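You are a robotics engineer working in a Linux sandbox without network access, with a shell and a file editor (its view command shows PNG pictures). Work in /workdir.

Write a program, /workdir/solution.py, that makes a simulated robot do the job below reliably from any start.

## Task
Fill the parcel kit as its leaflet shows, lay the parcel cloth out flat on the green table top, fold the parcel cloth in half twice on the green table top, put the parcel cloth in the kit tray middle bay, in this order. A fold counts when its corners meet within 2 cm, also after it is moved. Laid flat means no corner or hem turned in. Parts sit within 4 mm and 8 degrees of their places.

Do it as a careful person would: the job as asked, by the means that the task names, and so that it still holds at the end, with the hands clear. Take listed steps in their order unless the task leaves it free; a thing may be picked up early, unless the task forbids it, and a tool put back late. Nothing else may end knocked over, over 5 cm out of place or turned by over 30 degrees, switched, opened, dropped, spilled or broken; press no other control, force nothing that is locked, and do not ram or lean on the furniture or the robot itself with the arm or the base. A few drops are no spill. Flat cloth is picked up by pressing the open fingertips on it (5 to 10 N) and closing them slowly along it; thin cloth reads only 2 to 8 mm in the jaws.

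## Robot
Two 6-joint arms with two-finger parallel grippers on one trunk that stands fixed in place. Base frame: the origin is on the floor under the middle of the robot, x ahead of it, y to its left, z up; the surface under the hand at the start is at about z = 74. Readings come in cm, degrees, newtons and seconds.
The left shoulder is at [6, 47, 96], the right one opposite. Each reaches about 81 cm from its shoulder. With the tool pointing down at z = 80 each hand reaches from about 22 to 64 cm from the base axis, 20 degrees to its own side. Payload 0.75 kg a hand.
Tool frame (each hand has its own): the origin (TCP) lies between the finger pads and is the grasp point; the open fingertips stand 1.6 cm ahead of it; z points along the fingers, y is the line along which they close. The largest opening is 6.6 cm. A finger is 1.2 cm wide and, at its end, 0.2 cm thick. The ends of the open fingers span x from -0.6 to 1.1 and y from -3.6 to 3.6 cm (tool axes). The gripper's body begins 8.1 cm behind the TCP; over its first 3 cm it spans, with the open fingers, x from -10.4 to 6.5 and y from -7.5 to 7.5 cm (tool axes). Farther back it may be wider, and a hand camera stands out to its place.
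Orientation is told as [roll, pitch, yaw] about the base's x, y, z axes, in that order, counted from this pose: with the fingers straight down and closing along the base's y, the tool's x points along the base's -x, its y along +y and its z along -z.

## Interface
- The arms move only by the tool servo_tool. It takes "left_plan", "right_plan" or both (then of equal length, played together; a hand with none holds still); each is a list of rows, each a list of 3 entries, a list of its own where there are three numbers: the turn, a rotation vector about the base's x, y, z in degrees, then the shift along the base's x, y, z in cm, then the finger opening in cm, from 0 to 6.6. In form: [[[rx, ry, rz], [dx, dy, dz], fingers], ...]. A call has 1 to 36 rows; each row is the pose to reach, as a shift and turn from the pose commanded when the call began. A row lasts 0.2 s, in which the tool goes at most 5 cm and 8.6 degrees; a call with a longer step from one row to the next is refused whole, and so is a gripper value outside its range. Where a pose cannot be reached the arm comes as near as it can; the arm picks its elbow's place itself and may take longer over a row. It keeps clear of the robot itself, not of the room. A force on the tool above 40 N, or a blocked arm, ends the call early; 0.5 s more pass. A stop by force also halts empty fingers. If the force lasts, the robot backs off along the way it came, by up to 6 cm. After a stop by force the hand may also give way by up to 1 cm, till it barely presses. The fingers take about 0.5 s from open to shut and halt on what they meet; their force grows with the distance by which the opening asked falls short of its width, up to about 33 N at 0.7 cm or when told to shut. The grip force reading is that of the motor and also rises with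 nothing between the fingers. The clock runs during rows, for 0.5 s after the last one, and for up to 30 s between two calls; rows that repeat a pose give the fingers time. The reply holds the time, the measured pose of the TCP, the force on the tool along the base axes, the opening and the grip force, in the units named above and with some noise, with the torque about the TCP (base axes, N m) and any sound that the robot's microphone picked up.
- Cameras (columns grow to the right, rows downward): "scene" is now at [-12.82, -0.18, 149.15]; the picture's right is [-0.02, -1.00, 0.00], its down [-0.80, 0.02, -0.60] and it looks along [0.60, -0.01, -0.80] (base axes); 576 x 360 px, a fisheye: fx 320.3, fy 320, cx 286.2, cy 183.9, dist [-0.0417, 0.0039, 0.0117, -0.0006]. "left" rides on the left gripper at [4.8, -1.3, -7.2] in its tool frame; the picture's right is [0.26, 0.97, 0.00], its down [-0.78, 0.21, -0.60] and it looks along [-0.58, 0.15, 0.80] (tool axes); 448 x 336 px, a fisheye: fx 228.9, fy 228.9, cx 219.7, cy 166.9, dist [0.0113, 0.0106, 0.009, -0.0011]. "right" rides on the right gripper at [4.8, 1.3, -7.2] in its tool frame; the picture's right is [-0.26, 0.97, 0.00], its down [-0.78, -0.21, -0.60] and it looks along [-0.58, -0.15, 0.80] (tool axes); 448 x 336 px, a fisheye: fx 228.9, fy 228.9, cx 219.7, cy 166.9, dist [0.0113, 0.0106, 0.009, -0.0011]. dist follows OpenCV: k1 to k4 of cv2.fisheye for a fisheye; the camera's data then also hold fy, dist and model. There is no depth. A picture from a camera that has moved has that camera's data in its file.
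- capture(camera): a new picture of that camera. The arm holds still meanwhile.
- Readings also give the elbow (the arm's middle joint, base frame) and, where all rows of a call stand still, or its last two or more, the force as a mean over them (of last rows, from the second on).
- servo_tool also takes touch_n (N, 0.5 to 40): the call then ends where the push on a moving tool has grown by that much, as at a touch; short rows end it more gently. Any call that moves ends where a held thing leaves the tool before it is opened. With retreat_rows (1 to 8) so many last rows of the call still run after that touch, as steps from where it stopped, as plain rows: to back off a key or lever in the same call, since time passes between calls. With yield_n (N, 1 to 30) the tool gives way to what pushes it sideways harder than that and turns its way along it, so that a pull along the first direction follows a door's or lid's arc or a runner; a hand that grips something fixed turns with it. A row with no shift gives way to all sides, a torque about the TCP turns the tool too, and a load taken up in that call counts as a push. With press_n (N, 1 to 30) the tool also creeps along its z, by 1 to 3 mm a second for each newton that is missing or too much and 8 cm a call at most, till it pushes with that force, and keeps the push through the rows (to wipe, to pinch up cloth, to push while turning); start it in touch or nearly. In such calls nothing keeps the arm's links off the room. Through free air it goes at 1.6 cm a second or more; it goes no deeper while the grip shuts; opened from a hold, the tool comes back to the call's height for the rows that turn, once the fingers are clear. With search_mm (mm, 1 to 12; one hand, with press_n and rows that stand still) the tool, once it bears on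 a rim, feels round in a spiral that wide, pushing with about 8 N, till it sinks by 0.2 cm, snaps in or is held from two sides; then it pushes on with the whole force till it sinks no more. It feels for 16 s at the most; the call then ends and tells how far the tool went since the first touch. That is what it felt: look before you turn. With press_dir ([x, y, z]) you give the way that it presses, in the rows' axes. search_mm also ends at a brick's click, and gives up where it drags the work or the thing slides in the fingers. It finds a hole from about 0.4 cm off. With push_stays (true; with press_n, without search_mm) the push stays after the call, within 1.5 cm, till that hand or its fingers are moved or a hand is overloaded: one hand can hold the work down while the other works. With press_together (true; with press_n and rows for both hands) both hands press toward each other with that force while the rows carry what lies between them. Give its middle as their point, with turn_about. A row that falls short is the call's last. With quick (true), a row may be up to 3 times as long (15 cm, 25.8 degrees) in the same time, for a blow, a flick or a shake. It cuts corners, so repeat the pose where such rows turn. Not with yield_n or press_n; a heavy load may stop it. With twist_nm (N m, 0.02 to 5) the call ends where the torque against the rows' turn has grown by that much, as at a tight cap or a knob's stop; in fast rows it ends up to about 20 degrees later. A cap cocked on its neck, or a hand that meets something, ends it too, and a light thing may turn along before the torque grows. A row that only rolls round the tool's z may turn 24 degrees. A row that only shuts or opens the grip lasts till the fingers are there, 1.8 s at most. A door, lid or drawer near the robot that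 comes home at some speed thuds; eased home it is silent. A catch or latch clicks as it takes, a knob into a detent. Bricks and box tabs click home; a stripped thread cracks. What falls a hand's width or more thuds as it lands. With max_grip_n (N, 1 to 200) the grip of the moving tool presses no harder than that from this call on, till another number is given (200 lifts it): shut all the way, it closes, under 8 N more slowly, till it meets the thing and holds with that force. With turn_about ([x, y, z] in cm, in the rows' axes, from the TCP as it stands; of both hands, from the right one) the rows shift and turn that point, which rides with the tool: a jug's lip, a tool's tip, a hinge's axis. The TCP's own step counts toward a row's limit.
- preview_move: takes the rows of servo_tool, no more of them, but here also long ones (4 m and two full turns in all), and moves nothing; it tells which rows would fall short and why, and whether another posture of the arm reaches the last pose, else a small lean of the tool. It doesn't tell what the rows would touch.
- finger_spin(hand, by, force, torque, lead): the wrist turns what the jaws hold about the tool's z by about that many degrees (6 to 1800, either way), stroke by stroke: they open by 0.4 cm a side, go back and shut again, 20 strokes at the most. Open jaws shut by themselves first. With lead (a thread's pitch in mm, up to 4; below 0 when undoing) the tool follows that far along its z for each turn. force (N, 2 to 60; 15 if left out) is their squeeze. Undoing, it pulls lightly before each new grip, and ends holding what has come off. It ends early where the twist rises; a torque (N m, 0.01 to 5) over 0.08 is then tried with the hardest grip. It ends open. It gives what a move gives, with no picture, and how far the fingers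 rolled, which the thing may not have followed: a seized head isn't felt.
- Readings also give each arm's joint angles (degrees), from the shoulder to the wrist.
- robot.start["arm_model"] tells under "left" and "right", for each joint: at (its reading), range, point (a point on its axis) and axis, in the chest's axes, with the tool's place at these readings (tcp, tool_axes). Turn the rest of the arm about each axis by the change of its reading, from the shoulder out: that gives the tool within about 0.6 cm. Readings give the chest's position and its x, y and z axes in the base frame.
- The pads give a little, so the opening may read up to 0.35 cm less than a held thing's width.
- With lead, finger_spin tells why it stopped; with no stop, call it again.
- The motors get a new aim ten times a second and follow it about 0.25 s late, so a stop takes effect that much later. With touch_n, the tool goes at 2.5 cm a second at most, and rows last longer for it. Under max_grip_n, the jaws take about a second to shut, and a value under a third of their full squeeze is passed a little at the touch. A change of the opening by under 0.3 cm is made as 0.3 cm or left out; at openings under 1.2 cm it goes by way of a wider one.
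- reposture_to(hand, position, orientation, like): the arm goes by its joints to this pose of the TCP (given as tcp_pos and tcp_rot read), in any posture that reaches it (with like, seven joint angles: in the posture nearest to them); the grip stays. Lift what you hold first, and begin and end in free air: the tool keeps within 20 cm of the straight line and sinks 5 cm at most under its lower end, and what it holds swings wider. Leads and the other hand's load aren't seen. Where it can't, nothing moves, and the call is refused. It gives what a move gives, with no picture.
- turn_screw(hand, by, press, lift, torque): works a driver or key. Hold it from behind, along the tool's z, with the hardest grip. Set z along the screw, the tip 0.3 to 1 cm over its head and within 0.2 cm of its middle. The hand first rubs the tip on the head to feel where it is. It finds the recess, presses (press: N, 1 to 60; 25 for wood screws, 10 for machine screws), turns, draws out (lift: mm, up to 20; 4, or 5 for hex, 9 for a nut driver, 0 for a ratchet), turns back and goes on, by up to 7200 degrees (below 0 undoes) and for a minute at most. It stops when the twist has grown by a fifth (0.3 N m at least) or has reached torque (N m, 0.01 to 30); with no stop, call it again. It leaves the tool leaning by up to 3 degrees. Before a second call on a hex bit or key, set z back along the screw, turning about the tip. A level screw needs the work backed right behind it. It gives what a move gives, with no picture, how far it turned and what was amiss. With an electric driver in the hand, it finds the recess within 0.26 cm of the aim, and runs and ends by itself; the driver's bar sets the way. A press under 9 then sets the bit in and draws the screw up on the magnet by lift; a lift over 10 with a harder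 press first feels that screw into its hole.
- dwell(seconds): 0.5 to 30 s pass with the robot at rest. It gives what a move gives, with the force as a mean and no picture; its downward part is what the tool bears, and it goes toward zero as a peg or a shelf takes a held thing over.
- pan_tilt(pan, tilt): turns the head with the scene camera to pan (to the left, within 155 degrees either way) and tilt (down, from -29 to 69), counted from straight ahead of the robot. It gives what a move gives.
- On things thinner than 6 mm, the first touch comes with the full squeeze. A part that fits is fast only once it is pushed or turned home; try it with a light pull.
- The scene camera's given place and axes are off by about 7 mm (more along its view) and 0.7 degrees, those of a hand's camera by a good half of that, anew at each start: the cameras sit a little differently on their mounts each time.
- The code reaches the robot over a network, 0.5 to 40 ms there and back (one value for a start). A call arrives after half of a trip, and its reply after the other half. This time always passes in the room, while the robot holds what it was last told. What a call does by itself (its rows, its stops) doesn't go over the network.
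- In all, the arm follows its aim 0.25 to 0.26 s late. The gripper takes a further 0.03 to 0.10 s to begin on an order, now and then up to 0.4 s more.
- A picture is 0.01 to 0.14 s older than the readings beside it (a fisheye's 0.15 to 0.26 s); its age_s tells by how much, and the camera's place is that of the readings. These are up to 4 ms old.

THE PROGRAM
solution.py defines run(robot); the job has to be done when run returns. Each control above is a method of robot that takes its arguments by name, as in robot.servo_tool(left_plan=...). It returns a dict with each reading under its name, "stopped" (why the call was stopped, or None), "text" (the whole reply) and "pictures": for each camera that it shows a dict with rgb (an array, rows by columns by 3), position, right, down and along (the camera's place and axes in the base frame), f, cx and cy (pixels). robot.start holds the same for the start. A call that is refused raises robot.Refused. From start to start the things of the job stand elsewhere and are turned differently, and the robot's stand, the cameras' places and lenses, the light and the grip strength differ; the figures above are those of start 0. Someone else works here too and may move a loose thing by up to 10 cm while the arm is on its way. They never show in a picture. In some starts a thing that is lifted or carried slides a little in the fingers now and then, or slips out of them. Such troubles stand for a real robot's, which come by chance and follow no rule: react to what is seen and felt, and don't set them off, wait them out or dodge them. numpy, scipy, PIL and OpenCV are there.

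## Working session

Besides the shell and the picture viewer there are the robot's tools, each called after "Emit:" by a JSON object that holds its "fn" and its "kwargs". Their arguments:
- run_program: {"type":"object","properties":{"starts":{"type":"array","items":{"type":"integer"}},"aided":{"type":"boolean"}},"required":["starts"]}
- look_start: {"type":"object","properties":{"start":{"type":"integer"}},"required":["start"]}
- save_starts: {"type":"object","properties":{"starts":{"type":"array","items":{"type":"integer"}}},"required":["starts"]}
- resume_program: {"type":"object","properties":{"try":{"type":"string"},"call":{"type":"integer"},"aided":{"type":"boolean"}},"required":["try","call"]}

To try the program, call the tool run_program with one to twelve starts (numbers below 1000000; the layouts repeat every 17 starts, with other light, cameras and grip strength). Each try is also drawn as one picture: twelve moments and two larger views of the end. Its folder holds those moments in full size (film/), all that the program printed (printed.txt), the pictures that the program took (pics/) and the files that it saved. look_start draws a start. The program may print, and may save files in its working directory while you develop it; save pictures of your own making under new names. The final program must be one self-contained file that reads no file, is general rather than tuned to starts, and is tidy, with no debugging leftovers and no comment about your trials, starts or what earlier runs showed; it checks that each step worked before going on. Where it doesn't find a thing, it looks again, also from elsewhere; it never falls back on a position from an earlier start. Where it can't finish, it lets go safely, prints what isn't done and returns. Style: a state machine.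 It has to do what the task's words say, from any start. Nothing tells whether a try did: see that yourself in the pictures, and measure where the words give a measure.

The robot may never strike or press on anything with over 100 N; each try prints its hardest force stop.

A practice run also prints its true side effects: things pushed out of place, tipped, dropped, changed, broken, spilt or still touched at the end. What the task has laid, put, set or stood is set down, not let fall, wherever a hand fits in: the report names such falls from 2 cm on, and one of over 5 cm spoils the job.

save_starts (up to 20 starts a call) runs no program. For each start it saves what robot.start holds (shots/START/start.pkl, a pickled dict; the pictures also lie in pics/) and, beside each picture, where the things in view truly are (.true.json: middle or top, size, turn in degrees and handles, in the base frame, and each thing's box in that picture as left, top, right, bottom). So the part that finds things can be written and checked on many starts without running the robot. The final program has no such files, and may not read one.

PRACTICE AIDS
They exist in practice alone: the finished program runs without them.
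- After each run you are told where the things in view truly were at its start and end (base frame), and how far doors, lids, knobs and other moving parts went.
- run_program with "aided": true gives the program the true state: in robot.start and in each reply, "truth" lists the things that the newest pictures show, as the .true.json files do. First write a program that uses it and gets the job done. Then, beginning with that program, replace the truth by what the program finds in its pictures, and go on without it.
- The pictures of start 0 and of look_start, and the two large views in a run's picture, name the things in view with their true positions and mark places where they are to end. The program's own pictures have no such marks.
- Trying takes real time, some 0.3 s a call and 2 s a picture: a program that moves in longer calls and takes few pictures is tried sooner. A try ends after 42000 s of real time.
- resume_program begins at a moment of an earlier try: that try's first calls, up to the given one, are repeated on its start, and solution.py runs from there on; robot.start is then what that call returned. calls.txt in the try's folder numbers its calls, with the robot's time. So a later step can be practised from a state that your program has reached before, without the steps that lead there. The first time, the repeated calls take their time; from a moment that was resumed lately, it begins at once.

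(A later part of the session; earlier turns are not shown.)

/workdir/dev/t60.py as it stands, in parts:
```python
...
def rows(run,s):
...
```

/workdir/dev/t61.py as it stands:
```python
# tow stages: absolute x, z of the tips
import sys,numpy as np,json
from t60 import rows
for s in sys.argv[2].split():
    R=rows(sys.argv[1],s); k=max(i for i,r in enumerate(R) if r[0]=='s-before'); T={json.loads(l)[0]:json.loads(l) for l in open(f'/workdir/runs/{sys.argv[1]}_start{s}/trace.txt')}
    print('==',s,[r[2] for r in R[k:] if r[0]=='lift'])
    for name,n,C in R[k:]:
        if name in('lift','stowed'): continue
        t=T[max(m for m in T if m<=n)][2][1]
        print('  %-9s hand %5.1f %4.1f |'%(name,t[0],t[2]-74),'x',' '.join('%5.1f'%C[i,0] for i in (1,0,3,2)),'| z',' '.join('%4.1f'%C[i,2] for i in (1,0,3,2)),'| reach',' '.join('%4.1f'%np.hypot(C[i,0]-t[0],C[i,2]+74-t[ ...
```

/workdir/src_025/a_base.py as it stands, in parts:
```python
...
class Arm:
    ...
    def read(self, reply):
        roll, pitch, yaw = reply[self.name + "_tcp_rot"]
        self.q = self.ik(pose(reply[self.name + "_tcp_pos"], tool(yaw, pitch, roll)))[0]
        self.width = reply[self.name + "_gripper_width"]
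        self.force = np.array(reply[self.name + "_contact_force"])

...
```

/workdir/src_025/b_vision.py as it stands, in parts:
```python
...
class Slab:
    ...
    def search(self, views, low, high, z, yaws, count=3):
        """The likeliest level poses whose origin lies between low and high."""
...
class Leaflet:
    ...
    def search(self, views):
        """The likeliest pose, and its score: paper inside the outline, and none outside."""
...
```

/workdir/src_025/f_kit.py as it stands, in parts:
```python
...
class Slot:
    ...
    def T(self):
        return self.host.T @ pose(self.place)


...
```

```bash
cd /workdir/dev; cat t63.py; python3 t63.py 025 "99 102 103 106" | cut -c1-200; python3 t61.py 025 "99 102 104 106 107" | cut -c1-200
```

```text
# second fold: traces
import sys,numpy as np,json,re
from t60 import rows
np.set_printoptions(suppress=True,linewidth=220,precision=1,floatmode='fixed',sign=' ')
for s in sys.argv[2].split():
    d=f'/workdir/runs/{sys.argv[1]}_start{s}/'; R=rows(sys.argv[1],s); T={json.loads(l)[0]:json.loads(l) for l in open(d+'trace.txt')}
    k=min(i for i,r in enumerate(R) if r[0]=='before'); G={}
    for r in R[k:]: G.setdefault(r[0],r)
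    print('==',s)
    for n in sorted(T):
        if G['before'][1]-1<=n<=G['looked'][1] and T[n][2][0][2]<90:
            C=np.array(T[n][1]); L,Rr=T[n][2]
            print(' ',n,'L %5.1f %4.1f w%.1f R %5.1f w%.1f| y'%(L[1],L[2]-74,L[3],Rr[1],Rr[3]),C[[1,0,3,2],1],'z',C[[1,0,3,2],2]-74)
== 99
  380 L  -5.7  1.4 w4.7 R  -5.3 w4.7| y [34.4 34.7 -7.1 -7.2] z [ 0.1  0.3  0.1  0.1]
  381 L  -5.7  0.8 w4.7 R  -5.1 w4.7| y [34.4 34.6 -7.1 -7.2] z [ 0.1  0.3  0.1  0.1]
  382 L  -5.7  0.3 w4.7 R  -5.2 w4.7| y [34.4 34.6 -7.1 -7.2] z [ 0.1  0.3  0.1  0.1]
  383 L  -3.5  0.4 w0.4 R  -3.0 w0.4| y [33.7 33.9 -3.4 -3.3] z [ 0.1  0.2  0.3  0.1]
  384 L  -3.3  2.2 w0.4 R  -2.9 w0.3| y [33.7 33.9 -3.3 -3.1] z [ 0.1  0.2  2.0  1.8]
  386 L   2.1  5.6 w0.4 R   2.6 w0.3| y [ 8.3  8.5  2.2  2.3] z [ 0.1  0.2  5.4  5.1]
  388 L   4.5  1.9 w0.4 R   5.5 w0.3| y [ 8.4  8.6  4.5  4.6] z [ 0.1  0.1  1.7  1.4]
  389 L   5.6  1.9 w2.4 R   6.6 w2.4| y [ 8.4  8.6  5.5  5.3] z [ 0.1  0.1  2.2  1.7]
  390 L   6.5 10.9 w2.4 R   7.6 w2.4| y [ 8.4  8.6  9.0  7.6] z [ 0.1  0.1  1.5  2.0]
  392 L   6.5 11.0 w2.4 R  -6.4 w2.4| y [ 8.4  8.6  9.0  7.6] z [ 0.1  0.1  1.5  2.0]
  393 L   2.4  4.3 w1.0 R  -6.6 w2.4| y [ 8.4  8.6  9.0  7.6] z [ 0.1  0.1  1.5  2.0]
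  394 L   2.4  0.9 w0.9 R  -6.6 w2.4| y [ 8.4  8.6  9.0  7.6] z [ 0.1  0.1  1.5  2.0]
  395 L   2.5  0.4 w0.9 R  -6.6 w2.4| y [ 8.5  8.7  9.1  7.7] z [ 0.1  0.1  1.5  2.0]
  396 L   2.4  0.4 w0.9 R  -6.6 w2.4| y [ 8.5  8.7  9.1  7.6] z [ 0.1  0.1  1.5  2.0]
  397 L   4.9  0.5 w6.6 R  -6.6 w2.4| y [ 8.4  8.6  9.0  7.5] z [ 0.1  0.1  1.5  2.0]
  398 L   4.9  8.2 w6.6 R  -6.6 w2.4| y [ 8.4  8.6  8.9  7.5] z [ 0.1  0.1  1.5  2.0]
  399 L   2.2  3.9 w1.0 R  -6.7 w2.4| y [ 8.4  8.6  8.9  7.5] z [ 0.1  0.1  1.5  2.0]
  400 L   2.1  0.9 w1.0 R  -6.7 w2.4| y [ 8.4  8.6  8.9  7.5] z [ 0.1  0.1  1.5  2.0]
  401 L   2.1  0.4 w0.8 R  -6.6 w2.4| y [ 8.4  8.6  8.9  7.6] z [ 0.1  0.1  1.5  1.9]
  402 L   4.9  0.5 w6.6 R  -6.6 w2.4| y [ 8.1  8.3  9.1  8.6] z [ 0.1  0.2  0.5  0.6]
  403 L   4.8  8.0 w6.6 R  -6.7 w2.4| y [ 8.2  8.4  8.9  8.2] z [ 0.1  0.1  1.2  1.6]
== 102
  462 L  -5.1  1.3 w4.7 R  -5.6 w4.7| y [34.8 34.3 -7.2 -6.8] z [ 0.2  0.6  0.2  0.1]
  463 L  -5.2  0.7 w4.7 R  -5.7 w4.7| y [34.8 34.3 -7.2 -6.8] z [ 0.2  0.6  0.2  0.1]
  464 L  -5.2  0.5 w4.7 R  -5.7 w4.7| y [34.8 34.3 -7.1 -6.7] z [ 0.2  0.6  0.2  0.1]
  465 L  -2.9  0.5 w0.4 R  -3.5 w1.1| y [34.4 33.9 -3.3 -3.1] z [ 0.2  0.6  0.2  0.2]
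  466 L  -2.7  2.2 w0.2 R  -3.5 w1.1| y [34.4 33.9 -3.0 -2.9] z [ 0.3  0.7  1.9  1.9]
  468 L   4.3  5.5 w0.2 R   4.4 w1.0| y [ 10.9  10.3   4.2   4.2] z [ 0.2  0.6  5.5  5.3]
  470 L   7.3  1.5 w0.2 R   7.6 w1.0| y [ 10.5   9.9   7.2   7.2] z [ 0.3  0.9  1.5  1.3]
  471 L   8.5  1.6 w2.4 R   8.9 w2.5| y [ 10.6  10.1   9.1   8.6] z [ 0.2  0.6  2.2  0.7]
  472 L   9.5 10.6 w2.4 R   9.7 w2.5| y [ 10.6  10.1  10.0   8.6] z [ 0.2  0.5  1.9  0.6]
  474 L   9.4 10.7 w2.4 R  -4.3 w2.5| y [ 10.6  10.1  10.0   8.6] z [ 0.2  0.5  1.9  0.6]
  475 L   5.1  4.0 w0.8 R  -4.6 w2.5| y [ 10.6  10.1  10.0   8.6] z [ 0.2  0.5  1.9  0.6]
  476 L   4.8  1.1 w0.8 R  -4.6 w2.5| y [ 10.6  10.1  10.0   8.6] z [ 0.2  0.5  1.8  0.6]
  477 L   5.0  0.5 w0.8 R  -4.6 w2.5| y [ 10.7  10.1  10.0   8.8] z [ 0.2  0.5  1.9  0.6]
  478 L   7.6  0.6 w6.6 R  -4.6 w2.5| y [ 10.6  10.1  10.5   9.0] z [ 0.1  0.3  1.5  0.6]
  479 L   7.7  7.6 w6.6 R  -4.6 w2.5| y [ 10.7  10.1  10.2   9.0] z [ 0.2  0.4  1.7  0.6]
  480 L   4.8  3.9 w0.8 R  -4.6 w2.5| y [ 10.7  10.1  10.2   9.0] z [ 0.2  0.4  1.7  0.6]
  481 L   4.9  1.0 w0.8 R  -4.6 w2.5| y [ 10.7  10.1  10.2   9.0] z [ 0.2  0.4  1.7  0.6]
  482 L   4.9  0.5 w0.8 R  -4.6 w2.5| y [ 10.5  10.0   9.9   9.1] z [ 0.2  0.6  1.9  0.7]
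  483 L   7.6  0.6 w6.6 R  -4.6 w2.5| y [ 10.3   9.8  10.4   9.0] z [ 0.1  0.3  0.9  0.6]
  484 L   7.6  8.0 w6.6 R  -4.6 w2.5| y [ 10.4   9.9  10.3   9.0] z [ 0.1  0.3  1.3  0.6]
== 103
  454 L  -5.4  1.7 w4.7 R  -5.1 w4.7| y [34.5 34.4 -7.2 -7.0] z [ 0.5  0.5  0.1  0.1]
  455 L  -5.2  0.7 w4.7 R  -5.3 w4.7| y [34.5 34.4 -7.2 -7.0] z [ 0.5  0.5  0.1  0.1]
  456 L  -5.3  0.5 w4.8 R  -5.2 w4.7| y [34.5 34.4 -7.2 -7.0] z [ 0.5  0.5  0.1  0.1]
  457 L  -3.2  0.6 w0.3 R  -2.9 w0.4| y [33.6 33.4 -3.3 -3.2] z [ 0.6  0.5  0.1  0.2]
  458 L  -3.1  2.0 w0.3 R  -2.8 w0.2| y [33.6 33.4 -3.2 -3.2] z [ 0.6  0.5  1.5  1.7]
  460 L   1.7  5.8 w0.3 R   2.9 w0.2| y [ 6.3  6.3  1.6  1.7] z [ 0.5  0.5  5.5  5.5]
  462 L   2.8  1.8 w0.2 R   4.6 w0.2| y [ 6.4  6.3  2.6  2.6] z [ 0.4  0.8  1.7  1.6]
  463 L   3.8  1.6 w2.4 R   5.7 w2.4| y [ 6.3  6.3  2.7  3.0] z [ 0.5  0.7  2.2  1.6]
  464 L   4.9 10.2 w2.4 R   6.8 w2.4| y [ 6.4  6.4  9.0  4.5] z [ 0.1  0.1  1.1  1.4]
  466 L   4.9 10.2 w2.4 R  -7.3 w2.4| y [ 6.4  6.4  9.0  4.5] z [ 0.1  0.1  1.1  1.4]
  467 L   0.7  4.2 w1.0 R  -7.3 w2.4| y [ 6.4  6.4  9.0  4.5] z [ 0.1  0.1  1.1  1.4]
  468 L   0.3  1.1 w0.8 R  -7.4 w2.4| y [ 6.4  6.4  9.1  4.7] z [ 0.1  0.1  1.1  1.3]
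  469 L   0.5  0.4 w0.8 R  -7.4 w2.4| y [ 6.5  6.5  9.2  4.8] z [ 0.1  0.1  1.1  1.2]
  470 L   0.4  0.4 w0.8 R  -7.4 w2.4| y [ 6.5  6.5  9.2  4.8] z [ 0.1  0.1  1.1  1.2]
  471 L   2.8  0.5 w6.6 R  -7.4 w2.4| y [ 6.3  6.3  9.0  4.8] z [ 0.2  0.1  1.1  1.1]
  472 L   2.9  7.6 w6.6 R  -7.4 w2.4| y [ 6.4  6.3  9.0  4.8] z [ 0.2  0.1  1.1  1.1]
  473 L   0.3  4.0 w0.9 R  -7.5 w2.4| y [ 6.4  6.3  9.0  4.8] z [ 0.2  0.1  1.1  1.1]
  474 L   0.6  0.7 w0.9 R  -7.5 w2.4| y [ 6.4  6.3  9.0  5.5] z [ 0.2  0.1  1.1  1.0]
  475 L   0.5  0.5 w0.9 R  -7.5 w2.4| y [ 6.3  6.3  8.9  5.5] z [ 0.2  0.1  1.1  1.0]
  476 L   3.1  0.6 w6.6 R  -7.5 w2.4| y [ 6.2  6.1  8.9  6.6] z [ 0.1  0.1  1.0  0.6]
  477 L   3.2  7.8 w6.6 R  -7.5 w2.4| y [ 6.2  6.2  8.9  6.5] z [ 0.1  0.1  1.1  0.5]
== 106
  395 L  -5.4  1.5 w4.7 R  -5.1 w4.7| y [35.0 34.6 -6.8 -6.7] z [ 0.1  0.5  0.4  0.2]
  396 L  -5.0  0.5 w4.7 R  -5.4 w4.7| y [35.0 34.6 -6.8 -6.7] z [ 0.1  0.5  0.4  0.2]
  397 L  -4.8  0.1 w4.7 R  -5.3 w4.7| y [35.0 34.6 -6.7 -6.6] z [ 0.1  0.5  0.4  0.2]
  398 L  -4.9  0.1 w4.7 R  -5.3 w4.7| y [35.0 34.6 -6.8 -6.6] z [ 0.1  0.5  0.4  0.2]
  399 L  -2.8  0.2 w0.4 R  -3.1 w0.6| y [34.5 34.1 -2.8 -2.7] z [ 0.1  0.5  0.4  0.1]
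  400 L  -2.5  2.3 w0.3 R  -2.9 w0.4| y [34.3 33.9 -2.5 -2.4] z [ 0.1  0.5  2.5  2.1]
  402 L   2.1  5.5 w0.3 R   2.3 w0.4| y [ 7.9  7.6  2.4  2.3] z [ 0.1  0.5  6.0  5.5]
  404 L   4.3  1.5 w0.3 R   4.5 w0.4| y [ 8.0  7.7  4.4  4.5] z [ 0.1  0.5  1.8  1.3]
  405 L   5.7  1.5 w2.4 R   5.7 w2.4| y [ 8.0  7.7  5.5  4.2] z [ 0.1  0.6  2.6  1.3]
  406 L   6.5 10.5 w2.4 R   6.8 w2.4| y [ 8.0  7.7  8.5  7.1] z [ 0.1  0.2  1.7  1.9]
  408 L   6.5 10.7 w2.4 R  -6.9 w2.4| y [ 8.0  7.7  8.5  7.1] z [ 0.1  0.2  1.7  1.9]
  409 L   1.9  4.3 w0.9 R  -7.1 w2.4| y [ 8.0  7.7  8.5  7.1] z [ 0.1  0.2  1.7  1.9]
  410 L   1.6  1.0 w0.9 R  -7.1 w2.4| y [ 8.0  7.7  8.5  7.1] z [ 0.1  0.2  1.7  1.9]
  411 L   1.9  0.2 w0.9 R  -7.2 w2.4| y [ 8.0  7.7  8.5  7.1] z [ 0.1  0.2  1.7  1.9]
  412 L   1.8  0.2 w0.9 R  -7.1 w2.4| y [ 8.0  7.7  8.5  7.1] z [ 0.1  0.2  1.7  1.9]
  413 L   4.2  0.3 w6.6 R  -7.1 w2.4| y [ 8.1  7.8  8.7  7.7] z [ 0.1  0.2  1.7  1.8]
  414 L   4.2  8.4 w6.6 R  -7.1 w2.4| y [ 8.1  7.8  8.7  7.7] z [ 0.1  0.2  1.7  1.8]
  415 L   2.1  3.5 w0.8 R  -7.1 w2.4| y [ 8.1  7.8  8.7  7.7] z [ 0.1  0.2  1.7  1.8]
  416 L   1.4  0.8 w0.8 R  -7.1 w2.4| y [ 8.1  7.8  8.7  7.7] z [ 0.1  0.2  1.7  1.8]
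  417 L   1.5  0.3 w0.8 R  -7.1 w2.4| y [ 8.2  7.8  8.7  7.8] z [ 0.1  0.2  1.7  1.8]
  418 L   1.5  0.2 w0.8 R  -7.1 w2.4| y [ 8.2  7.8  8.7  7.8] z [ 0.1  0.2  1.7  1.8]
  419 L   4.0  0.3 w6.6 R  -7.1 w2.4| y [ 8.2  7.9  9.6  8.6] z [ 0.1  0.1  0.2  0.5]
  420 L   4.0  7.9 w6.6 R  -7.1 w2.4| y [ 8.2  7.8  9.3  8.5] z [ 0.1  0.2  1.2  1.1]
== 99 ['0 ((right 5.50 0.35))']
  s-before  hand  57.7  5.1 | x  75.4  75.6  76.1  75.4 | z  0.1  0.1  1.2  1.6 | reach 18.3 18.5 18.8 18.0
  s-taken   hand  60.4  1.9 | x  75.0  75.0  75.5  74.8 | z  0.1  0.1  1.2  1.6 | reach 14.8 14.8 15.2 14.5
  s-raised  hand  51.6  7.4 | x  63.6  63.5  63.8  63.0 | z  0.1  0.1  1.2  1.6 | reach 14.1 14.0 13.7 12.8
  s-half    hand  38.6  5.6 | x  53.0  52.6  52.5  51.2 | z  0.2  3.5  4.1  4.6 | reach 15.4 14.2 14.0 12.6
  s-landed  hand  32.1  1.7 | x  50.3  47.8  47.8  46.5 | z  0.5  0.5  1.7  2.2 | reach 18.2 15.7 15.6 14.3
  s-opened  hand  31.2 11.7 | x  50.3  47.8  47.7  46.5 | z  0.5  0.5  1.7  2.1 | reach 22.2 20.1 19.3 18.1
== 102 ['0 ((right 5.50 0.92))']
  s-before  hand  52.5  4.8 | x  71.1  70.7  71.1  69.9 | z  0.1  0.3  1.3  0.6 | reach 19.2 18.8 18.9 17.9
  s-taken   hand  55.1  1.9 | x  72.4  71.9  72.3  71.1 | z  0.1  0.3  1.3  0.6 | reach 17.4 16.9 17.2 16.1
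  s-raised  hand  47.1  9.0 | x  59.8  59.3  59.6  58.5 | z  0.1  0.3  1.3  0.6 | reach 15.5 15.0 14.7 14.1
  s-half    hand  35.1  9.7 | x  49.6  49.3  49.9  48.4 | z  0.1  0.3  0.9  1.8 | reach 17.4 17.0 17.2 15.5
  s-landed  hand  27.6  1.6 | x  45.3  45.0  45.0  43.5 | z  0.5  0.9  1.8  0.9 | reach 17.7 17.4 17.4 15.9
  s-opened  hand  26.7 11.6 | x  45.3  45.0  45.0  43.5 | z  0.5  0.9  1.8  0.9 | reach 21.6 21.2 20.7 19.9
== 104 ['0 ((right 5.50 0.28))']
  s-before  hand  54.5  5.0 | x  71.3  71.7  72.7  71.8 | z  0.1  0.2  0.9  1.5 | reach 17.6 17.9 18.7 17.7
  s-taken   hand  57.1  2.0 | x  71.8  72.2  72.9  71.4 | z  0.1  0.3  0.8  1.6 | reach 14.9 15.3 15.9 14.4
  s-raised  hand  47.8  7.5 | x  61.0  61.4  62.1  60.7 | z  0.1  0.3  0.9  1.5 | reach 15.1 15.4 15.7 14.2
  s-half    hand  34.8  5.6 | x  50.4  49.8  50.5  49.2 | z  0.1  1.5  2.3  4.4 | reach 16.5 15.5 16.0 14.4
  s-landed  hand  28.6  1.6 | x  46.9  46.1  46.4  45.0 | z  1.6  1.0  1.7  1.9 | reach 18.3 17.5 17.8 16.4
  s-opened  hand  27.5 11.6 | x  46.9  46.2  46.4  45.0 | z  1.6  1.0  1.7  1.9 | reach 21.8 21.5 21.4 20.0
== 106 ['0 ((right 5.50 0.40))']
  s-before  hand  58.3  5.2 | x  75.5  75.1  76.6  75.7 | z  0.1  0.2  1.2  1.1 | reach 17.9 17.5 18.7 17.9
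  s-taken   hand  61.0  1.8 | x  75.5  75.1  76.6  75.7 | z  0.1  0.2  1.2  1.1 | reach 14.6 14.2 15.7 14.8
  s-raised  hand  52.1  9.0 | x  62.5  62.1  63.6  62.7 | z  0.1  0.2  1.2  1.1 | reach 13.7 13.3 13.9 13.2
  s-half    hand  40.0  9.6 | x  53.3  52.2  53.8  52.2 | z  0.5  3.4  4.1  4.5 | reach 16.1 13.6 14.8 13.2
  s-landed  hand  32.6  1.6 | x  50.2  47.6  49.1  47.8 | z  0.5  0.6  1.6  1.6 | reach 17.6 15.0 16.5 15.2
  s-opened  hand  31.4 11.6 | x  50.2  47.6  49.1  47.8 | z  0.5  0.6  1.6  1.6 | reach 21.8 19.5 20.3 19.1
== 107 ['0 ((right 5.50 0.36))']
  s-before  hand  52.9  5.3 | x  71.0  71.4  71.6  70.3 | z  0.1  0.3  1.2  1.6 | reach 18.8 19.1 19.1 17.7
  s-taken   hand  55.6  1.9 | x  71.4  71.7  71.7  70.7 | z  0.1  0.3  1.2  1.6 | reach 15.8 16.1 16.1 15.1
  s-raised  hand  47.1  8.8 | x  58.9  59.2  59.1  58.0 | z  0.1  0.3  1.2  1.6 | reach 14.7 14.8 14.2 13.1
  s-half    hand  35.2  9.5 | x  48.4  49.5  49.8  49.0 | z  0.1  1.5  2.7  3.7 | reach 16.2 16.5 16.1 15.0
  s-landed  hand  27.8  1.6 | x  45.1  44.6  44.2  43.4 | z  0.5  0.7  1.6  2.1 | reach 17.3 16.8 16.4 15.6
  s-opened  hand  26.5 11.5 | x  45.1  44.6  44.2  43.3 | z  0.5  0.7  1.6  2.1 | reach 21.5 21.0 20.2 19.2
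```

```bash
cd /workdir/dev; cat crop.py; cat t60.py; ls ../runs/025_start106/dbg | tail -42 | tr '\n' ' '; cat ../src/e_outline.py
```

```text
# crop.py RUN "starts" pattern cols x0 y0 x1 y1 scale -> pics/a.png
import sys,glob,cv2,numpy as np
run,starts,pat,cols=sys.argv[1:5]; x0,y0,x1,y1=map(int,sys.argv[5:9]); z=float(sys.argv[9]); ims=[]
for s in starts.split():
  for p in pat.split(','):
    for f in sorted(glob.glob(f'/workdir/runs/{run}_start{s}/dbg/*{p}*.jpg'))[:1]:
        im=cv2.resize(cv2.imread(f)[y0:y1,x0:x1],None,fx=z,fy=z,interpolation=cv2.INTER_CUBIC); cv2.putText(im,s+' '+f.split('/')[-1][:-4],(3,14),0,.45,(0,255,255),1); ims.append(im)
cols=int(cols); ims+=[np.zeros_like(ims[0])]*(-len(ims)%cols)
cv2.imwrite('/workdir/pics/a.png',np.vstack([np.hstack(ims[i:i+cols]) for i in range(0,len(ims),cols)]))
# fold / stow history: t60.py RUN "starts" [names]
import sys,re,numpy as np
np.set_printoptions(suppress=True,linewidth=200,precision=1)
def rows(run,s):
    out=[]
    for l in open(f'/workdir/runs/{run}_start{s}/log.txt'):
        m=re.match(r'\[(\d+) \d+\] XP (\S+(?: fold| slide)?) spread (\S+) \(3d (\S+)\) rel (.*?) mean \[(.*?)\]',l)
        if m:
            C=np.array([float(x) for x in re.findall(r'-?\d+\.\d+',m[5])]).reshape(4,3); C[:,:2]+=[float(x) for x in m[6].split()]
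            out.append((m[2],int(m[1]),C))
        elif ' lifted ' in l: out.append(('lift',0,' '.join(l.split()[3:])))
    return out
if __name__=='__main__':
  for s in sys.argv[2].split():
    R=rows(sys.argv[1],s); print('==',s); k0=next((i for i,r in enumerate(R) if r[0]=='f-taken'),1)-1
    for name,n,C in R[k0:]:
        if name=='lift': print('     lift',C); continue
        if len(sys.argv)>3 and name not in sys.argv[3].split(','): continue
        d=lambda i,j:C[i]-C[j]; far=np.linalg.norm(C[:,None]-C,axis=-1); H=np.linalg.norm(C[:,None,:2]-C[:,:2],axis=-1)
        if far.max()>12:
            P=[(0,1),(3,2)] if far[0,1]<far[0,3] else [(0,3),(1,2)]
            print('  %4d %-12s'%(n,name),*['c%d-c%d %s'%(j,i,d(j,i)) for i,j in P])
        else:
            o=np.argsort(C[:,2]); print('  %4d %-12s %.1f/%.1f'%(n,name,H.max(),far.max()),*['c%d %s'%(k,C[k]-np.r_[C[0,:2],0]) for k in range(4)])
0344_v-right.jpg 0345_top.jpg 0345_v-scene.jpg 0347_v-left.jpg 0348_v-right.jpg 0356_v-left.jpg 0357_v-right.jpg 0358_top.jpg 0358_v-scene.jpg 0360_v-left.jpg 0361_v-right.jpg 0369_v-left.jpg 0370_v-right.jpg 0371_top.jpg 0371_v-scene.jpg 0373_v-left.jpg 0374_v-right.jpg 0387_v-left.jpg 0388_v-right.jpg 0389_top.jpg 0389_v-scene.jpg 0393_v-left.jpg 0394_v-right.jpg 0401_taken-left.jpg 0403_v-left.jpg 0407_folded-left.jpg 0422_v-left.jpg 0423_v-right.jpg 0424_top.jpg 0424_v-scene.jpg 0427_v-right.jpg 0440_v-right.jpg 0441_v-scene.jpg 0443_v-right.jpg 0444_top.jpg 0444_v-scene.jpg 0447_v-right.jpg 0453_s-taken-right.jpg 0455_s-raised-scene.jpg 0457_s-half-scene.jpg 0459_s-landed-right.jpg 0463_check-right.jpg # ---------------------------------------------------------------- seeing the cloth

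LONG, SHORT = 41.5, 29.1


class Corner:
    """A tip of the cloth's outline, the heading into the cloth there, and how like a free corner it is."""

    def __init__(self, point, inward, score, index):
        self.point, self.inward, self.score, self.index = on_table(point), inward, score, index


class Outline:
    """What some views show of the cloth on the table, or of its part about a spot."""

    STEP = 0.2

    def __init__(self, views, front, spot=None, right=-48):
        low, high = ((0, right), (front + 60, 40)) if spot is None else (spot[:2] - 10, spot[:2] + 10)
        chart = self.chart = Chart((max(low[0], front + 0.3), low[1]), high, self.STEP)
        total, weights = 0, 1e-6
        for view in views:
            values, seen = chart.draw(view, view.covered(), TABLE + 0.15)
            weight = seen * (view.lens[0] / norm(on_table(chart.xy) - view.eye)) ** 2 * (4 - 3 * values)
            total, weights = total + weight * values, weights + weight
        self.values, self.seen = np.float32(total / weights), np.uint8(weights > 1e-3)
        if low[0] < front + 0.3 and len(self.values) > 8:
            self.values[:7] = np.minimum(self.values[:7], cv2.dilate(self.values[7:8], np.ones((1, 9))))
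        self.mask = largest(cv2.morphologyEx(np.uint8(self.values > 0.5), cv2.MORPH_OPEN, np.ones((3, 3))), 3)
        self.area = self.mask.sum() * self.STEP ** 2
        if self.area < (25 if spot is None else 5):
            raise Retry("the cloth is not in view")
        cells = cv2.findContours(np.uint8(self.mask), cv2.RETR_EXTERNAL, cv2.CHAIN_APPROX_NONE)[0][0][:, 0, ::-1]
        rim = chart.place(np.vstack([cells, cells[:1]]))
        arcs = np.r_[0, np.cumsum(norm(np.diff(rim, axis=0)))]
        rim = np.stack([np.interp(np.arange(0, arcs[-1], self.STEP), arcs, column) for column in rim.T], -1)
        self.rim = sum(np.roll(rim, k, 0) for k in (-1, 0, 1)) / 3
        self.sure = self.at(cv2.erode(self.seen, np.ones((5, 5)), borderValue=0), self.rim) > 0
        self.middle = on_table(chart.xy[self.mask].mean(0))

    def at(self, image, points):
        return sample(image, self.chart.cell(points)[..., ::-1])

    def corners(self):
        """The tips of the outline, the likeliest corners first."""
        rim, count = self.rim, len(self.rim)
        sides, bows, straights, gaps = [], [], [], []
        for sense in (1, -1):
            arcs = rim[(np.arange(count)[:, None] + sense * np.arange(4, 50)) % count]
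            side = unit(arcs[:, 12:17].mean(1) - arcs[:, :3].mean(1))
            across = side[:, ::-1] * (1, -1)
            offsets = np.abs(((arcs - arcs[:, :3].mean(1)[:, None]) * across[:, None]).sum(-1))
            sides.append(side)
            bows.append(offsets[:, :18].max(1))
            straights.append(np.cumprod(offsets < 0.3 + 0.015 * np.arange(46), 1).mean(1))
            gaps.append(((rim - arcs[:, :3].mean(1)) * across).sum(-1))
        angles = np.degrees(np.arccos(np.clip((sides[0] * sides[1]).sum(-1), -1, 1)))
        inward = unit(sides[0] + sides[1])
        scores = (np.exp(-0.5 * ((angles - 88) / 16) ** 2) / (1 + (np.hypot(*bows) / 0.45) ** 2)
                  / (1 + (np.hypot(*gaps) / 0.35) ** 2) * (0.3 + 0.7 * np.sqrt(straights[0] * straights[1])))
        scores = np.maximum(scores * (0.12 + 0.88 * self.sure), 0.04 * (1 - angles / 160))
        scores *= self.at(np.uint8(self.mask), rim + 1.5 * inward) > 0
        corners = []
        while scores.max() > 0.005:
            k = scores.argmax()
            corners.append(Corner(rim[k] - 0.15 * inward[k], heading(inward[k]), scores[k], k))
            scores[norm(rim - rim[k]) < 3] = 0
        return corners

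    def frame(self):
        """The four places along the rim, anticlockwise from the start of a long hem, that best suit the cloth's corners.

        Gives what speaks against them, their indices and their scores as corners.
        """
        scores = np.zeros(len(self.rim))
        for corner in self.corners():
            scores[corner.index] = corner.score
        indices = np.flatnonzero((scores > 0) | (np.arange(len(scores)) % 15 == 0))
        arcs = (indices - indices[:, None]) % len(self.rim) * self.STEP
        chords = norm(self.rim[indices] - self.rim[indices, None])
        long, short = (np.maximum(arcs - hem - over, 0) / 1.5 + np.maximum(hem - 2.5 - arcs, 0) / pleats
                       + 2 * np.maximum(chords - hem - 1.5, 0) - 0.8 * np.log(scores[indices] + 0.03)
                       for hem, over, pleats in ((LONG, 2, 4), (SHORT, 0.5, 12)))
        halves = np.where((0 < arcs[..., None]) & (arcs[..., None] < arcs[:, None]), long[..., None] + short, np.inf)
        costs = halves.min(1) + halves.min(1).T
        a, c = np.unravel_index(costs.argmin(), costs.shape)
        four = indices[[a, halves[a, :, c].argmin(), c, halves[c, :, a].argmin()]]
        return costs.min(), four, scores[four]

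    def foothold(self, index, inset):
        """The point nearest to a place on the rim that lies so far inside the outline."""
        depths = cv2.distanceTransform(np.pad(np.uint8(self.mask), 1), cv2.DIST_L2, 5)[1:-1, 1:-1] * self.STEP
        points = self.chart.xy[depths >= min(inset + self.STEP / 2, depths.max())]
        return on_table(points[norm(points - self.rim[index % len(self.rim)]).argmin()])

    def border(self, a, b, shares, reach):
        """How far the border lies to the right of the line from a to b, at these shares of it; nan where unseen."""
        steps = np.linspace(-reach, reach, 81)
        points = (a + shares[:, None] * (b - a))[:, None] + steps[:, None] * np.cross(unit(b - a), Z)
        values = self.at(self.values, points)
        inside = np.minimum.accumulate(np.maximum.accumulate(values[:, ::-1], 1)[:, ::-1], 1)
        known = (self.at(self.seen, points) > 0).all(1) & (inside[:, 0] > 0.9) & (inside[:, -1] < 0.1)
        return np.where(known, reach * (2 * inside.mean(1) - 1), np.nan)

    def between(self, a, b):
        """The share of the rim that lies between two points on it, the shorter way round."""
        share = abs(norm(self.rim - a[:2]).argmin() - norm(self.rim - b[:2]).argmin()) / len(self.rim)
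        return min(share, 1 - share)

    def quad(self):
        """The corners, anticlockwise, at which the outline's four straight sides meet."""
        corners = on_table(cv2.boxPoints(cv2.minAreaRect(np.float32(self.rim))))
        corners = corners[np.argsort(heading(corners - corners.mean(0)))]
        shares = np.linspace(0.12, 0.88, 30)
        for reach in (2.0, 0.8):
            lines = []
            for a, b in zip(corners, np.roll(corners, -1, 0)):
                ends = straight(shares, self.border(a, b, shares, reach))
                a, b = np.array([a, b]) + np.nan_to_num(ends)[:, None] * np.cross(unit(b - a), Z)
                lines.append(np.cross([*a[:2], 1], [*b[:2], 1]))
            meets = np.cross(np.roll(lines, 1, 0), lines)
            corners = on_table(meets[:, :2] / meets[:, 2:])
        return corners

    def chamfers(self, quad):
        """How much is missing of each of these corners, along its diagonal."""
        return ((on_table(self.rim)[:, None] - quad) * bisectors(quad)).sum(-1).min(0)

    def fault(self, size, over, under, bow, chamfer=np.inf):
        """What keeps the outline from being a rectangle of this size, within these margins; None if nothing."""
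        quad, rim = self.quad(), self.rim[self.sure]
        sides, chamfers = norm(np.roll(quad, -1, 0) - quad), self.chamfers(quad)
        misses = sides - np.tile(sorted(size, reverse=bool(sides[0] > sides[1])), 2)
        depths = np.array([cv2.pointPolygonTest(np.float32(quad[:, :2]), point, True) for point in rim.tolist()])
        clear = (norm(rim[:, None] - quad[:, :2]) > np.clip(2 * chamfers, 4, 12)).all(1)
        log('shape', sides, 'area', self.area / np.prod(size), 'depths', depths.min(initial=0), depths[clear].max(initial=0), 'chamfers', chamfers, 'sure', self.sure.mean())  # DBG
        if not -under <= misses.min() <= misses.max() <= over:
            return f"it measures {sides[::2].mean():.1f} by {sides[1::2].mean():.1f} cm"
        if max(-depths.min(initial=0), depths[clear].max(initial=0)) > bow:
            return "a side is not straight"
        return "a corner is turned in" if chamfers.max() > chamfer else None


def bisectors(quad):
    """The directions that lead inward from its corners."""
    return unit(unit(np.roll(quad, 1, 0) - quad) + unit(np.roll(quad, -1, 0) - quad))


def straight(shares, values):
    """The values at shares 0 and 1 of a straight line through the known values, outliers left aside."""
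    known = np.isfinite(values)
    if known.sum() < 4:
        return np.full(2, np.nan)
    factors, values = np.stack([1 - shares, shares], -1)[known], values[known]
    ends = np.full(2, np.median(values))
    for scale in (0.6, 0.3, 0.2, 0.2):
        weights = 1 / (1 + ((values - factors @ ends) / scale) ** 2)
        ends = np.linalg.solve(factors.T * weights @ factors + 0.02 * np.array([[1, -1], [-1, 1]]), factors.T @ (weights * values))
    return ends
```

```bash
cd /workdir/dev; python3 crop.py 025 "99 102 106 107" "taken-left,folded-left,s-landed-right,check-right" 4 0 0 896 672 0.5; python3 - <<'E'
import cv2;print(cv2.imread('/workdir/pics/a.png').shape)
E
```

```text
(672, 896, 3)
```

```bash
cd /workdir/dev; python3 crop.py 025 "99 102 106 107" "taken-left,folded-left,s-landed-right,check-right" 4 0 0 448 336 1.0; python3 - <<'E'
import cv2;print(cv2.imread('/workdir/pics/a.png').shape)
E
```

```text
(1344, 1792, 3)
```

View /workdir/pics/a.png

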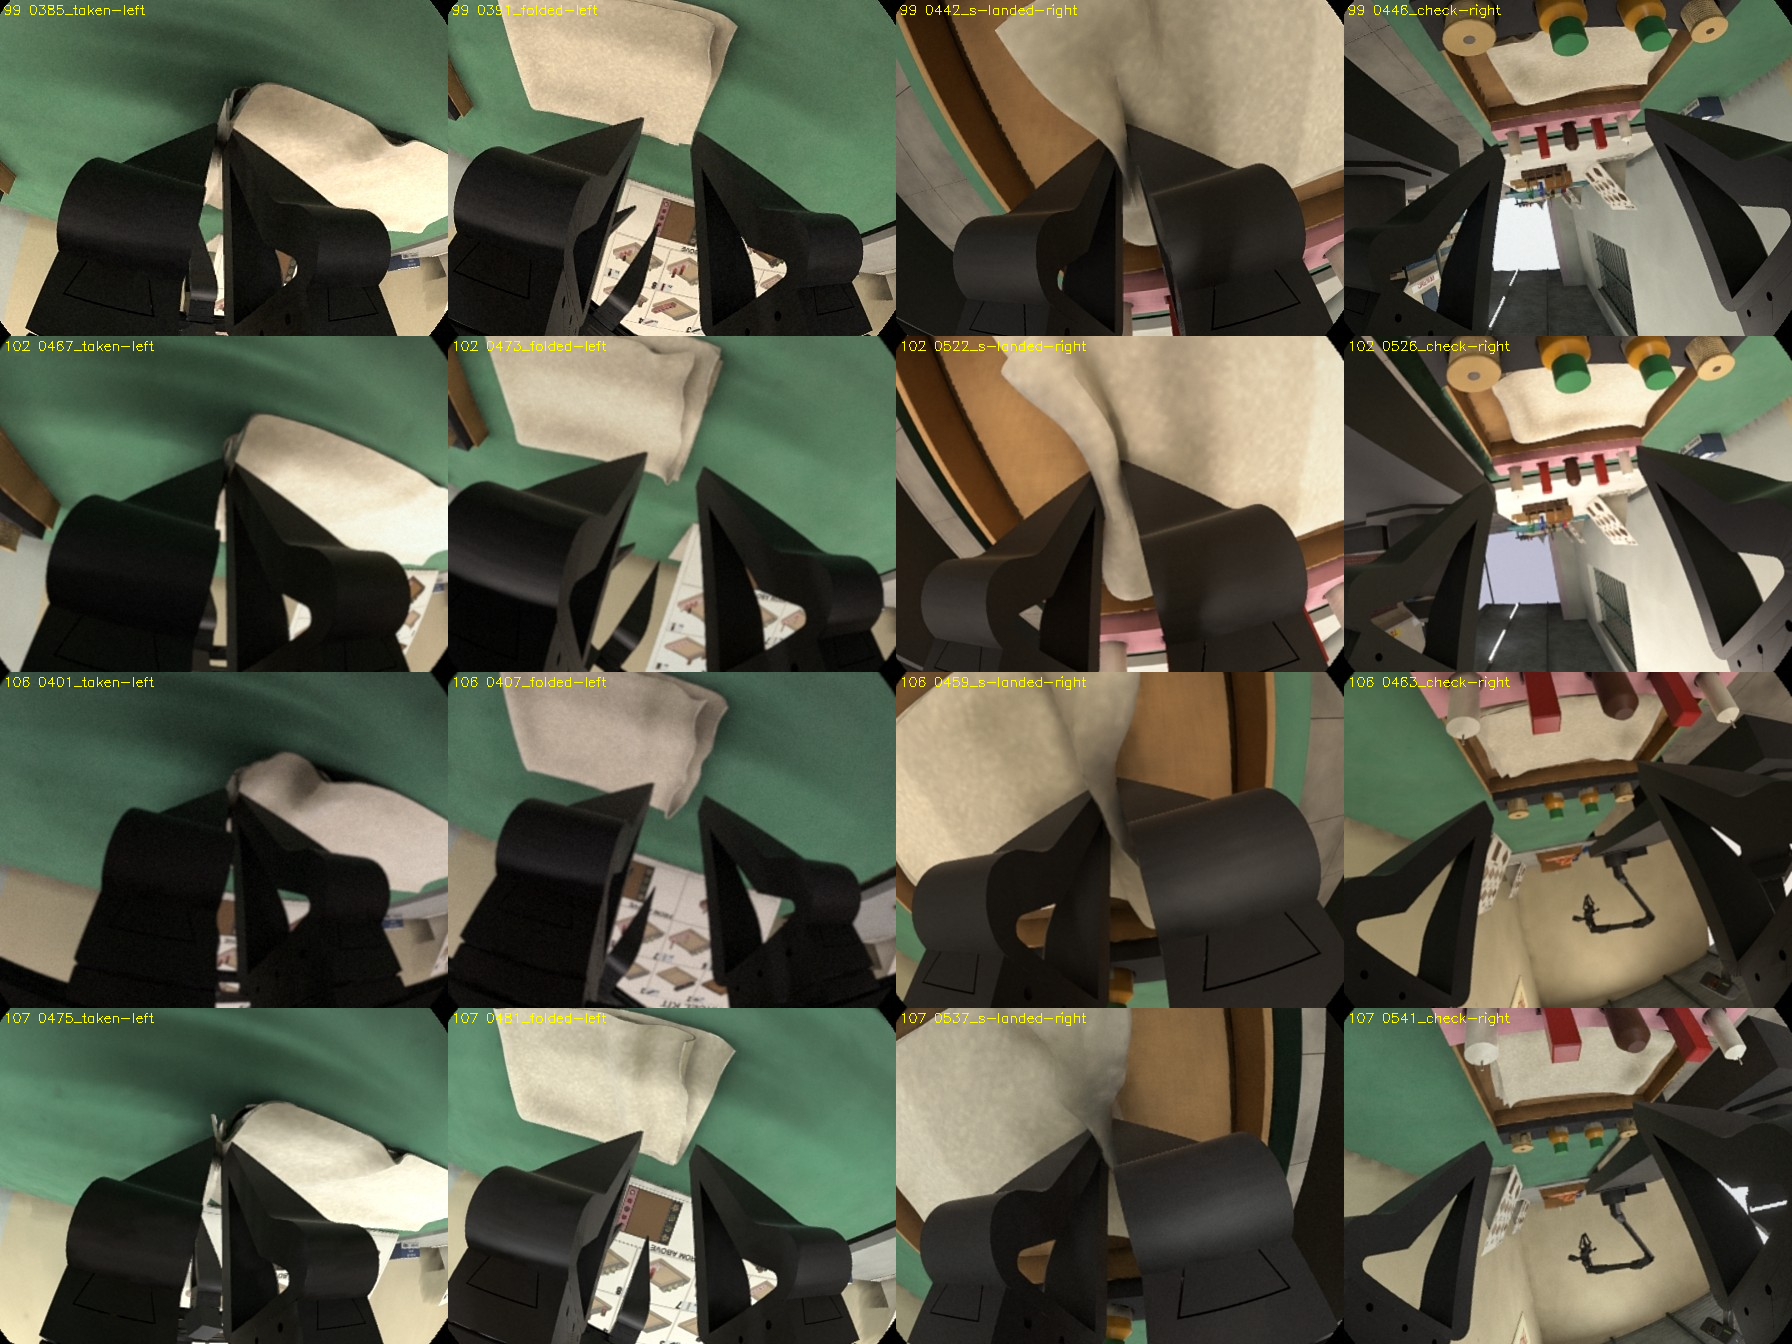

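```bash
cd /workdir/dev; cat > t65.py <<'E'
# fold 2: predictors of the flap's end
import sys,numpy as np,json,re
from t60 import rows
for s in sys.argv[2].split():
    d=f'/workdir/runs/{sys.argv[1]}_start{s}/'; R=rows(sys.argv[1],s); T={json.loads(l)[0]:json.loads(l) for l in open(d+'trace.txt')}
    k=min(i for i,r in enumerate(R) if r[0]=='before'); G={}
    for r in R[k:]: G.setdefault(r[0],r)
    L=open(d+'log.txt').read(); y=float(re.search(r'fold over way \(.*?\)\) (\S+)',L)[1])
    B=G['before'][2]; na=max(n for n in T if n<=G['aim'][1]); A=np.array(T[na][1]); PL,PR=np.array(T[na][2])
    rel=max(n for n in T if n<G['folded'][1] and T[n][2][0][3]<1.2); C=np.array(T[rel][1]); QL,QR=np.array(T[rel][2]); W=G['looked'][2]
    print(s,'y %.1f len %.1f %.1f | aim L %.1f R %.1f z %.1f | D %.1f c0-y %.1f| rel d %.1f R-L %.1f slid %.1f | F3 %.1f F2-1 %.1f c1-c0 %.1f z3 %.1f z2 %.1f'%(y,B[0,1]-B[3,1],B[1,1]-B[2,1],PL[1]-y,PR[1]-y,PL[2]-74,A[0,1]-PL[1],A[0,1]-y,C[0,1]-QL[1],QR[1]-QL[1],C[0,1]-A[0,1],W[3,1]-W[0,1],W[2,1]-W[1,1],W[1,1]-W[0,1],W[3,2],W[2,2]), 'tilt x0-x3 %.1f'%(B[0,0]-B[3,0]), 'w %.2f %.2f'%(PL[3],PR[3]))
E
python3 t65.py 025 "99 100 101 102 103 104 106 107 108 109"; grep -h "pressed\|stroked" ../runs/025_start103/log.txt | tail -12 | cut -c1-220
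```

```text
99 y 5.0 len 41.8 41.6 | aim L -2.9 R -2.4 z 5.6 | D 6.4 c0-y 3.5| rel d 4.1 R-L 1.0 slid 0.1 | F3 0.5 F2-1 0.0 c1-c0 -0.2 z3 1.2 z2 1.6 tilt x0-x3 0.1 w 0.39 0.27
100 y 5.0 len 41.5 41.6 | aim L -2.8 R -2.6 z 5.5 | D 4.6 c0-y 1.7| rel d 2.7 R-L 0.2 slid 0.2 | F3 3.0 F2-1 0.4 c1-c0 0.5 z3 0.9 z2 1.7 tilt x0-x3 0.1 w 0.38 0.90
101 y 5.0 len 41.4 41.7 | aim L -3.1 R -2.6 z 5.6 | D 3.1 c0-y 0.0| rel d 3.2 R-L 0.8 slid -0.1 | F3 3.2 F2-1 2.1 c1-c0 0.5 z3 0.6 z2 0.5 tilt x0-x3 0.1 w 0.47 0.38
102 y 7.3 len 41.5 41.6 | aim L -3.0 R -2.9 z 5.5 | D 6.0 c0-y 2.9| rel d 2.6 R-L 0.3 slid -0.4 | F3 0.4 F2-1 -1.4 c1-c0 0.5 z3 1.3 z2 0.6 tilt x0-x3 0.1 w 0.23 1.03
103 y 5.0 len 41.5 41.5 | aim L -3.3 R -2.1 z 5.8 | D 4.6 c0-y 1.3| rel d 3.6 R-L 1.8 slid 0.0 | F3 2.7 F2-1 0.2 c1-c0 0.1 z3 1.1 z2 0.5 tilt x0-x3 -0.2 w 0.26 0.24
104 y 5.0 len 41.7 41.4 | aim L -2.7 R -2.8 z 5.5 | D 4.2 c0-y 1.5| rel d 2.9 R-L -0.2 slid -0.0 | F3 0.9 F2-1 0.6 c1-c0 -0.6 z3 0.9 z2 1.5 tilt x0-x3 1.8 w 0.37 0.87
106 y 5.0 len 41.4 41.7 | aim L -2.9 R -2.7 z 5.5 | D 5.5 c0-y 2.6| rel d 3.4 R-L 0.2 slid 0.1 | F3 1.5 F2-1 0.2 c1-c0 0.5 z3 1.2 z2 1.1 tilt x0-x3 -0.2 w 0.32 0.40
107 y 5.0 len 41.6 41.1 | aim L -2.8 R -2.6 z 5.6 | D 6.0 c0-y 3.1| rel d 4.6 R-L 0.3 slid 1.4 | F3 0.2 F2-1 -0.8 c1-c0 -0.3 z3 1.2 z2 1.6 tilt x0-x3 -0.1 w 0.39 0.87
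108 y 5.0 len 41.7 41.7 | aim L -3.3 R -2.8 z 5.6 | D 3.9 c0-y 0.6| rel d 3.2 R-L 0.7 slid -0.2 | F3 1.8 F2-1 -10.0 c1-c0 0.1 z3 1.7 z2 0.7 tilt x0-x3 0.0 w 0.23 0.36
109 y 5.0 len 41.5 41.5 | aim L -2.9 R -3.6 z 5.9 | D 3.6 c0-y 0.7| rel d 1.5 R-L -1.7 slid 0.5 | F3 2.4 F2-1 1.7 c1-c0 -0.1 z3 0.9 z2 1.1 tilt x0-x3 1.7 w 0.41 0.26
[421 819] pressed (([ 0.09 -0.07  0.21] [ 1.5 -1.7 15.3] -0.03 -0.28) ([ 0.11 -0.02  0.13] [-0.2 -1.4 10.5] -0.11 -0.17))
[435 841] pressed (([ 0.07 -0.04  0.18] [-2.6  0.7 15.5] 0.22 -4.11) ([0.06 0.07 0.16] [-2.8 -3.1 13.2] -0.12 -0.07))
[437 852] stroked (([0.11 0.   0.2 ] [ 2.3 -1.1  5.4] 0.22) ([0.09 0.16 0.17] [4.  3.4 3.9] 0.22))
[456 889] pressed (([ 0.08 -0.11  0.05] [ 0.6 -6.1 12.8] 1.24 -26.84) ([-0.02 -0.05  0.1 ] [-1.4 -2.1 10.4] 1.27 -4.19))
[457 893] stroked (([ 0.28 -0.27  0.12] [ 2.7 -9.8  2.8] 0.29) ([-0.11 -0.08  0.15] [-7.1 -9.9  9.6] 0.38))
[470 918] pressed (([ 0.11 -0.18 -0.29] [0.  0.7 5.6] 1.70 -11.91))
[471 922] stroked (([-0.01 -0.61  0.05] [ 6.5 -9.9  0.9] 6.60))
[475 932] pressed (([-0.09 -0.05 -0.11] [-1.2  0.7  6.3] 2.00 -3.71))
[476 936] stroked (([-0.08 -0.23  0.02] [ 3.5 -8.4 -0.2] 6.60))
[488 960] pressed (([0.04 0.07 0.33] [-1.1 -0.3  8.7] -0.37 -0.31))
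[507 992] pressed (([0.22 0.03 0.4 ] [-2.7 -0.1 10.3] -1.62 -0.04))
[508 996] stroked (([-0.01  0.03  0.18] [-11.8  -0.9  11.3] 0.89))
```

```bash
cd /workdir/runs/025_start110; grep -n "fold over way" log.txt | head -2 | cut -c1-300; awk -F'[][ ]' '$2>=408 && $2<=424' log.txt | grep -v TEXT | cut -c1-330; grep -E '^\[(41[4-9]|42[0-2]),' trace.txt | cut -c1-260; sed -n '415,422p' calls.txt | cut -c1-300
```

```text
408:[404 748] fold over way ((28.50 -6.80) (44.30 -6.90)) 5.00 3.39 (P(30.39 -2.81 75.96|x 178.5|z 0.407 0.012 -0.913) P(43.06 -2.85 75.65|x 179.0|z 0.000 0.021 -1.000))
432:[430 797] fold over way ((29.30 -11.90) (44.60 -11.80)) 5.00 inf None
[408 755] gone 0.00
[408 755] offset [28.47 -6.84] [0.24 0.31] 43 0.47
[408 755] offset [44.34 -6.94] [-0.12  0.44] 44 0.22
[408 755] XP before spread 41.9 (3d 41.9) rel ((0.20 21.00 0.40) (0.60 20.60 0.10) (-0.00 -20.90 0.50) (-0.70 -20.70 0.60)) mean [29.57 14.21]
[411 760] pressed (([0.04 0.09 0.09] [-1.   4.3 11.1] 1.45 -23.40) ([-0.12 -0.06  0.03] [-5.1 -6.4 11. ] 1.07 0.17))
[412 764] stroked (([ 0.23 -0.1   0.19] [ 3.9 -9.   1.2] 0.78) ([ 0.15 -0.2   0.09] [ -8.2 -10.5   9.1] 0.84))
[413 766] lifted 0 ((left 4.70 0.36) (right 4.70 0.52))
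[414 766] XP taken spread 37.2 (3d 37.2) rel ((-0.10 18.70 0.40) (0.20 18.30 0.10) (0.30 -18.50 1.70) (-0.40 -18.50 2.00)) mean [29.76 15.86] tool ((l 2 (1.30 -0.00 -0.10)) (l 3 (1.90 -0.10 -0.70))) (0.36 0.52)
[416 772] offset [28.73  8.62] [0.16 1.15] 45 0.26
[416 772] XP aim spread 6.2 (3d 8.1) rel ((0.20 3.10 0.40) (0.60 2.70 0.10) (0.00 -3.00 5.20) (-0.80 -2.90 5.60)) mean [29.54  5.06] corner [29.88  8.45] tool ((l 1 (2.80 6.00 4.20)) (l 2 (1.30 -0.10 -0.10)) (l 3 (1.90 -0.20 -0.80))) (0.34 0.50)
[419 778] stopped stopped in row 5 (right hand): the force on the tool passed its limit at 40 N (the readings are from after the
[419 778] RETRY a move was stopped: stopped in row 5 (right hand): the force on the tool passed its limit at 40 N (the readings are from after the stop); the commanded pose is now the measured one
[419 778] STATE regain CHECKPOINT 419 32.33 8.20 778.10
[423 784] did regain min 45.18
[423 784] STATE inspect CHECKPOINT 423 30.29 7.12 784.20
[415, [[29.73, 8.21, 74.4], [30.12, 7.8, 74.1], [29.56, 2.11, 79.2], [28.76, 2.12, 79.6]], [[30.83, 2.26, 79.65, 0.34], [42.21, 2.53, 79.69, 0.5]], 0.26]
[417, [[29.73, 8.11, 74.5], [30.02, 7.8, 74.1], [30.48, 4.4, 75.3], [29.78, 4.4, 75.8]], [[31.82, 4.53, 75.82, 0.34], [42.9, 5.2, 75.67, 0.5]], 0.25]
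[418, [[29.73, 8.21, 74.4], [30.12, 7.8, 74.1], [30.89, 4.69, 76.3], [30.59, 4.7, 76.8]], [[32.0, 5.68, 75.91, 2.4], [43.06, 6.44, 76.03, 2.44]], 0.26]
[419, [[29.73, 8.21, 74.3], [30.12, 7.8, 74.1], [30.32, 7.4, 76.0], [29.63, 8.51, 75.8]], [[32.04, 6.34, 79.85, 2.4], [43.69, 7.86, 84.0, 2.44]], 0.26]
[420, [[29.73, 8.21, 74.3], [30.12, 7.8, 74.1], [30.32, 7.4, 76.0], [29.63, 8.51, 75.8]], [[32.03, 6.29, 79.71, 3.0], [43.7, 7.87, 83.91, 2.44]], 0.26]
[421, [[29.73, 8.21, 74.3], [30.12, 7.8, 74.1], [30.32, 7.4, 76.0], [29.63, 8.51, 75.8]], [[30.12, 7.05, 87.5, 3.0], [43.7, 7.87, 83.92, 2.44]], 0.26]
[422, [[29.73, 8.21, 74.3], [30.12, 7.8, 74.1], [30.32, 7.4, 76.0], [29.63, 8.51, 75.8]], [[30.12, 7.02, 87.54, 3.0], [43.63, 7.74, 83.35, 3.04]], 0.26]
415 772.2 s servo_tool
416 772.2 s capture
417 774.8 s servo_tool
418 776.7 s servo_tool
419 778.1 s servo_tool
420 779.3 s servo_tool
421 781.4 s servo_tool
422 782.5 s servo_tool
```

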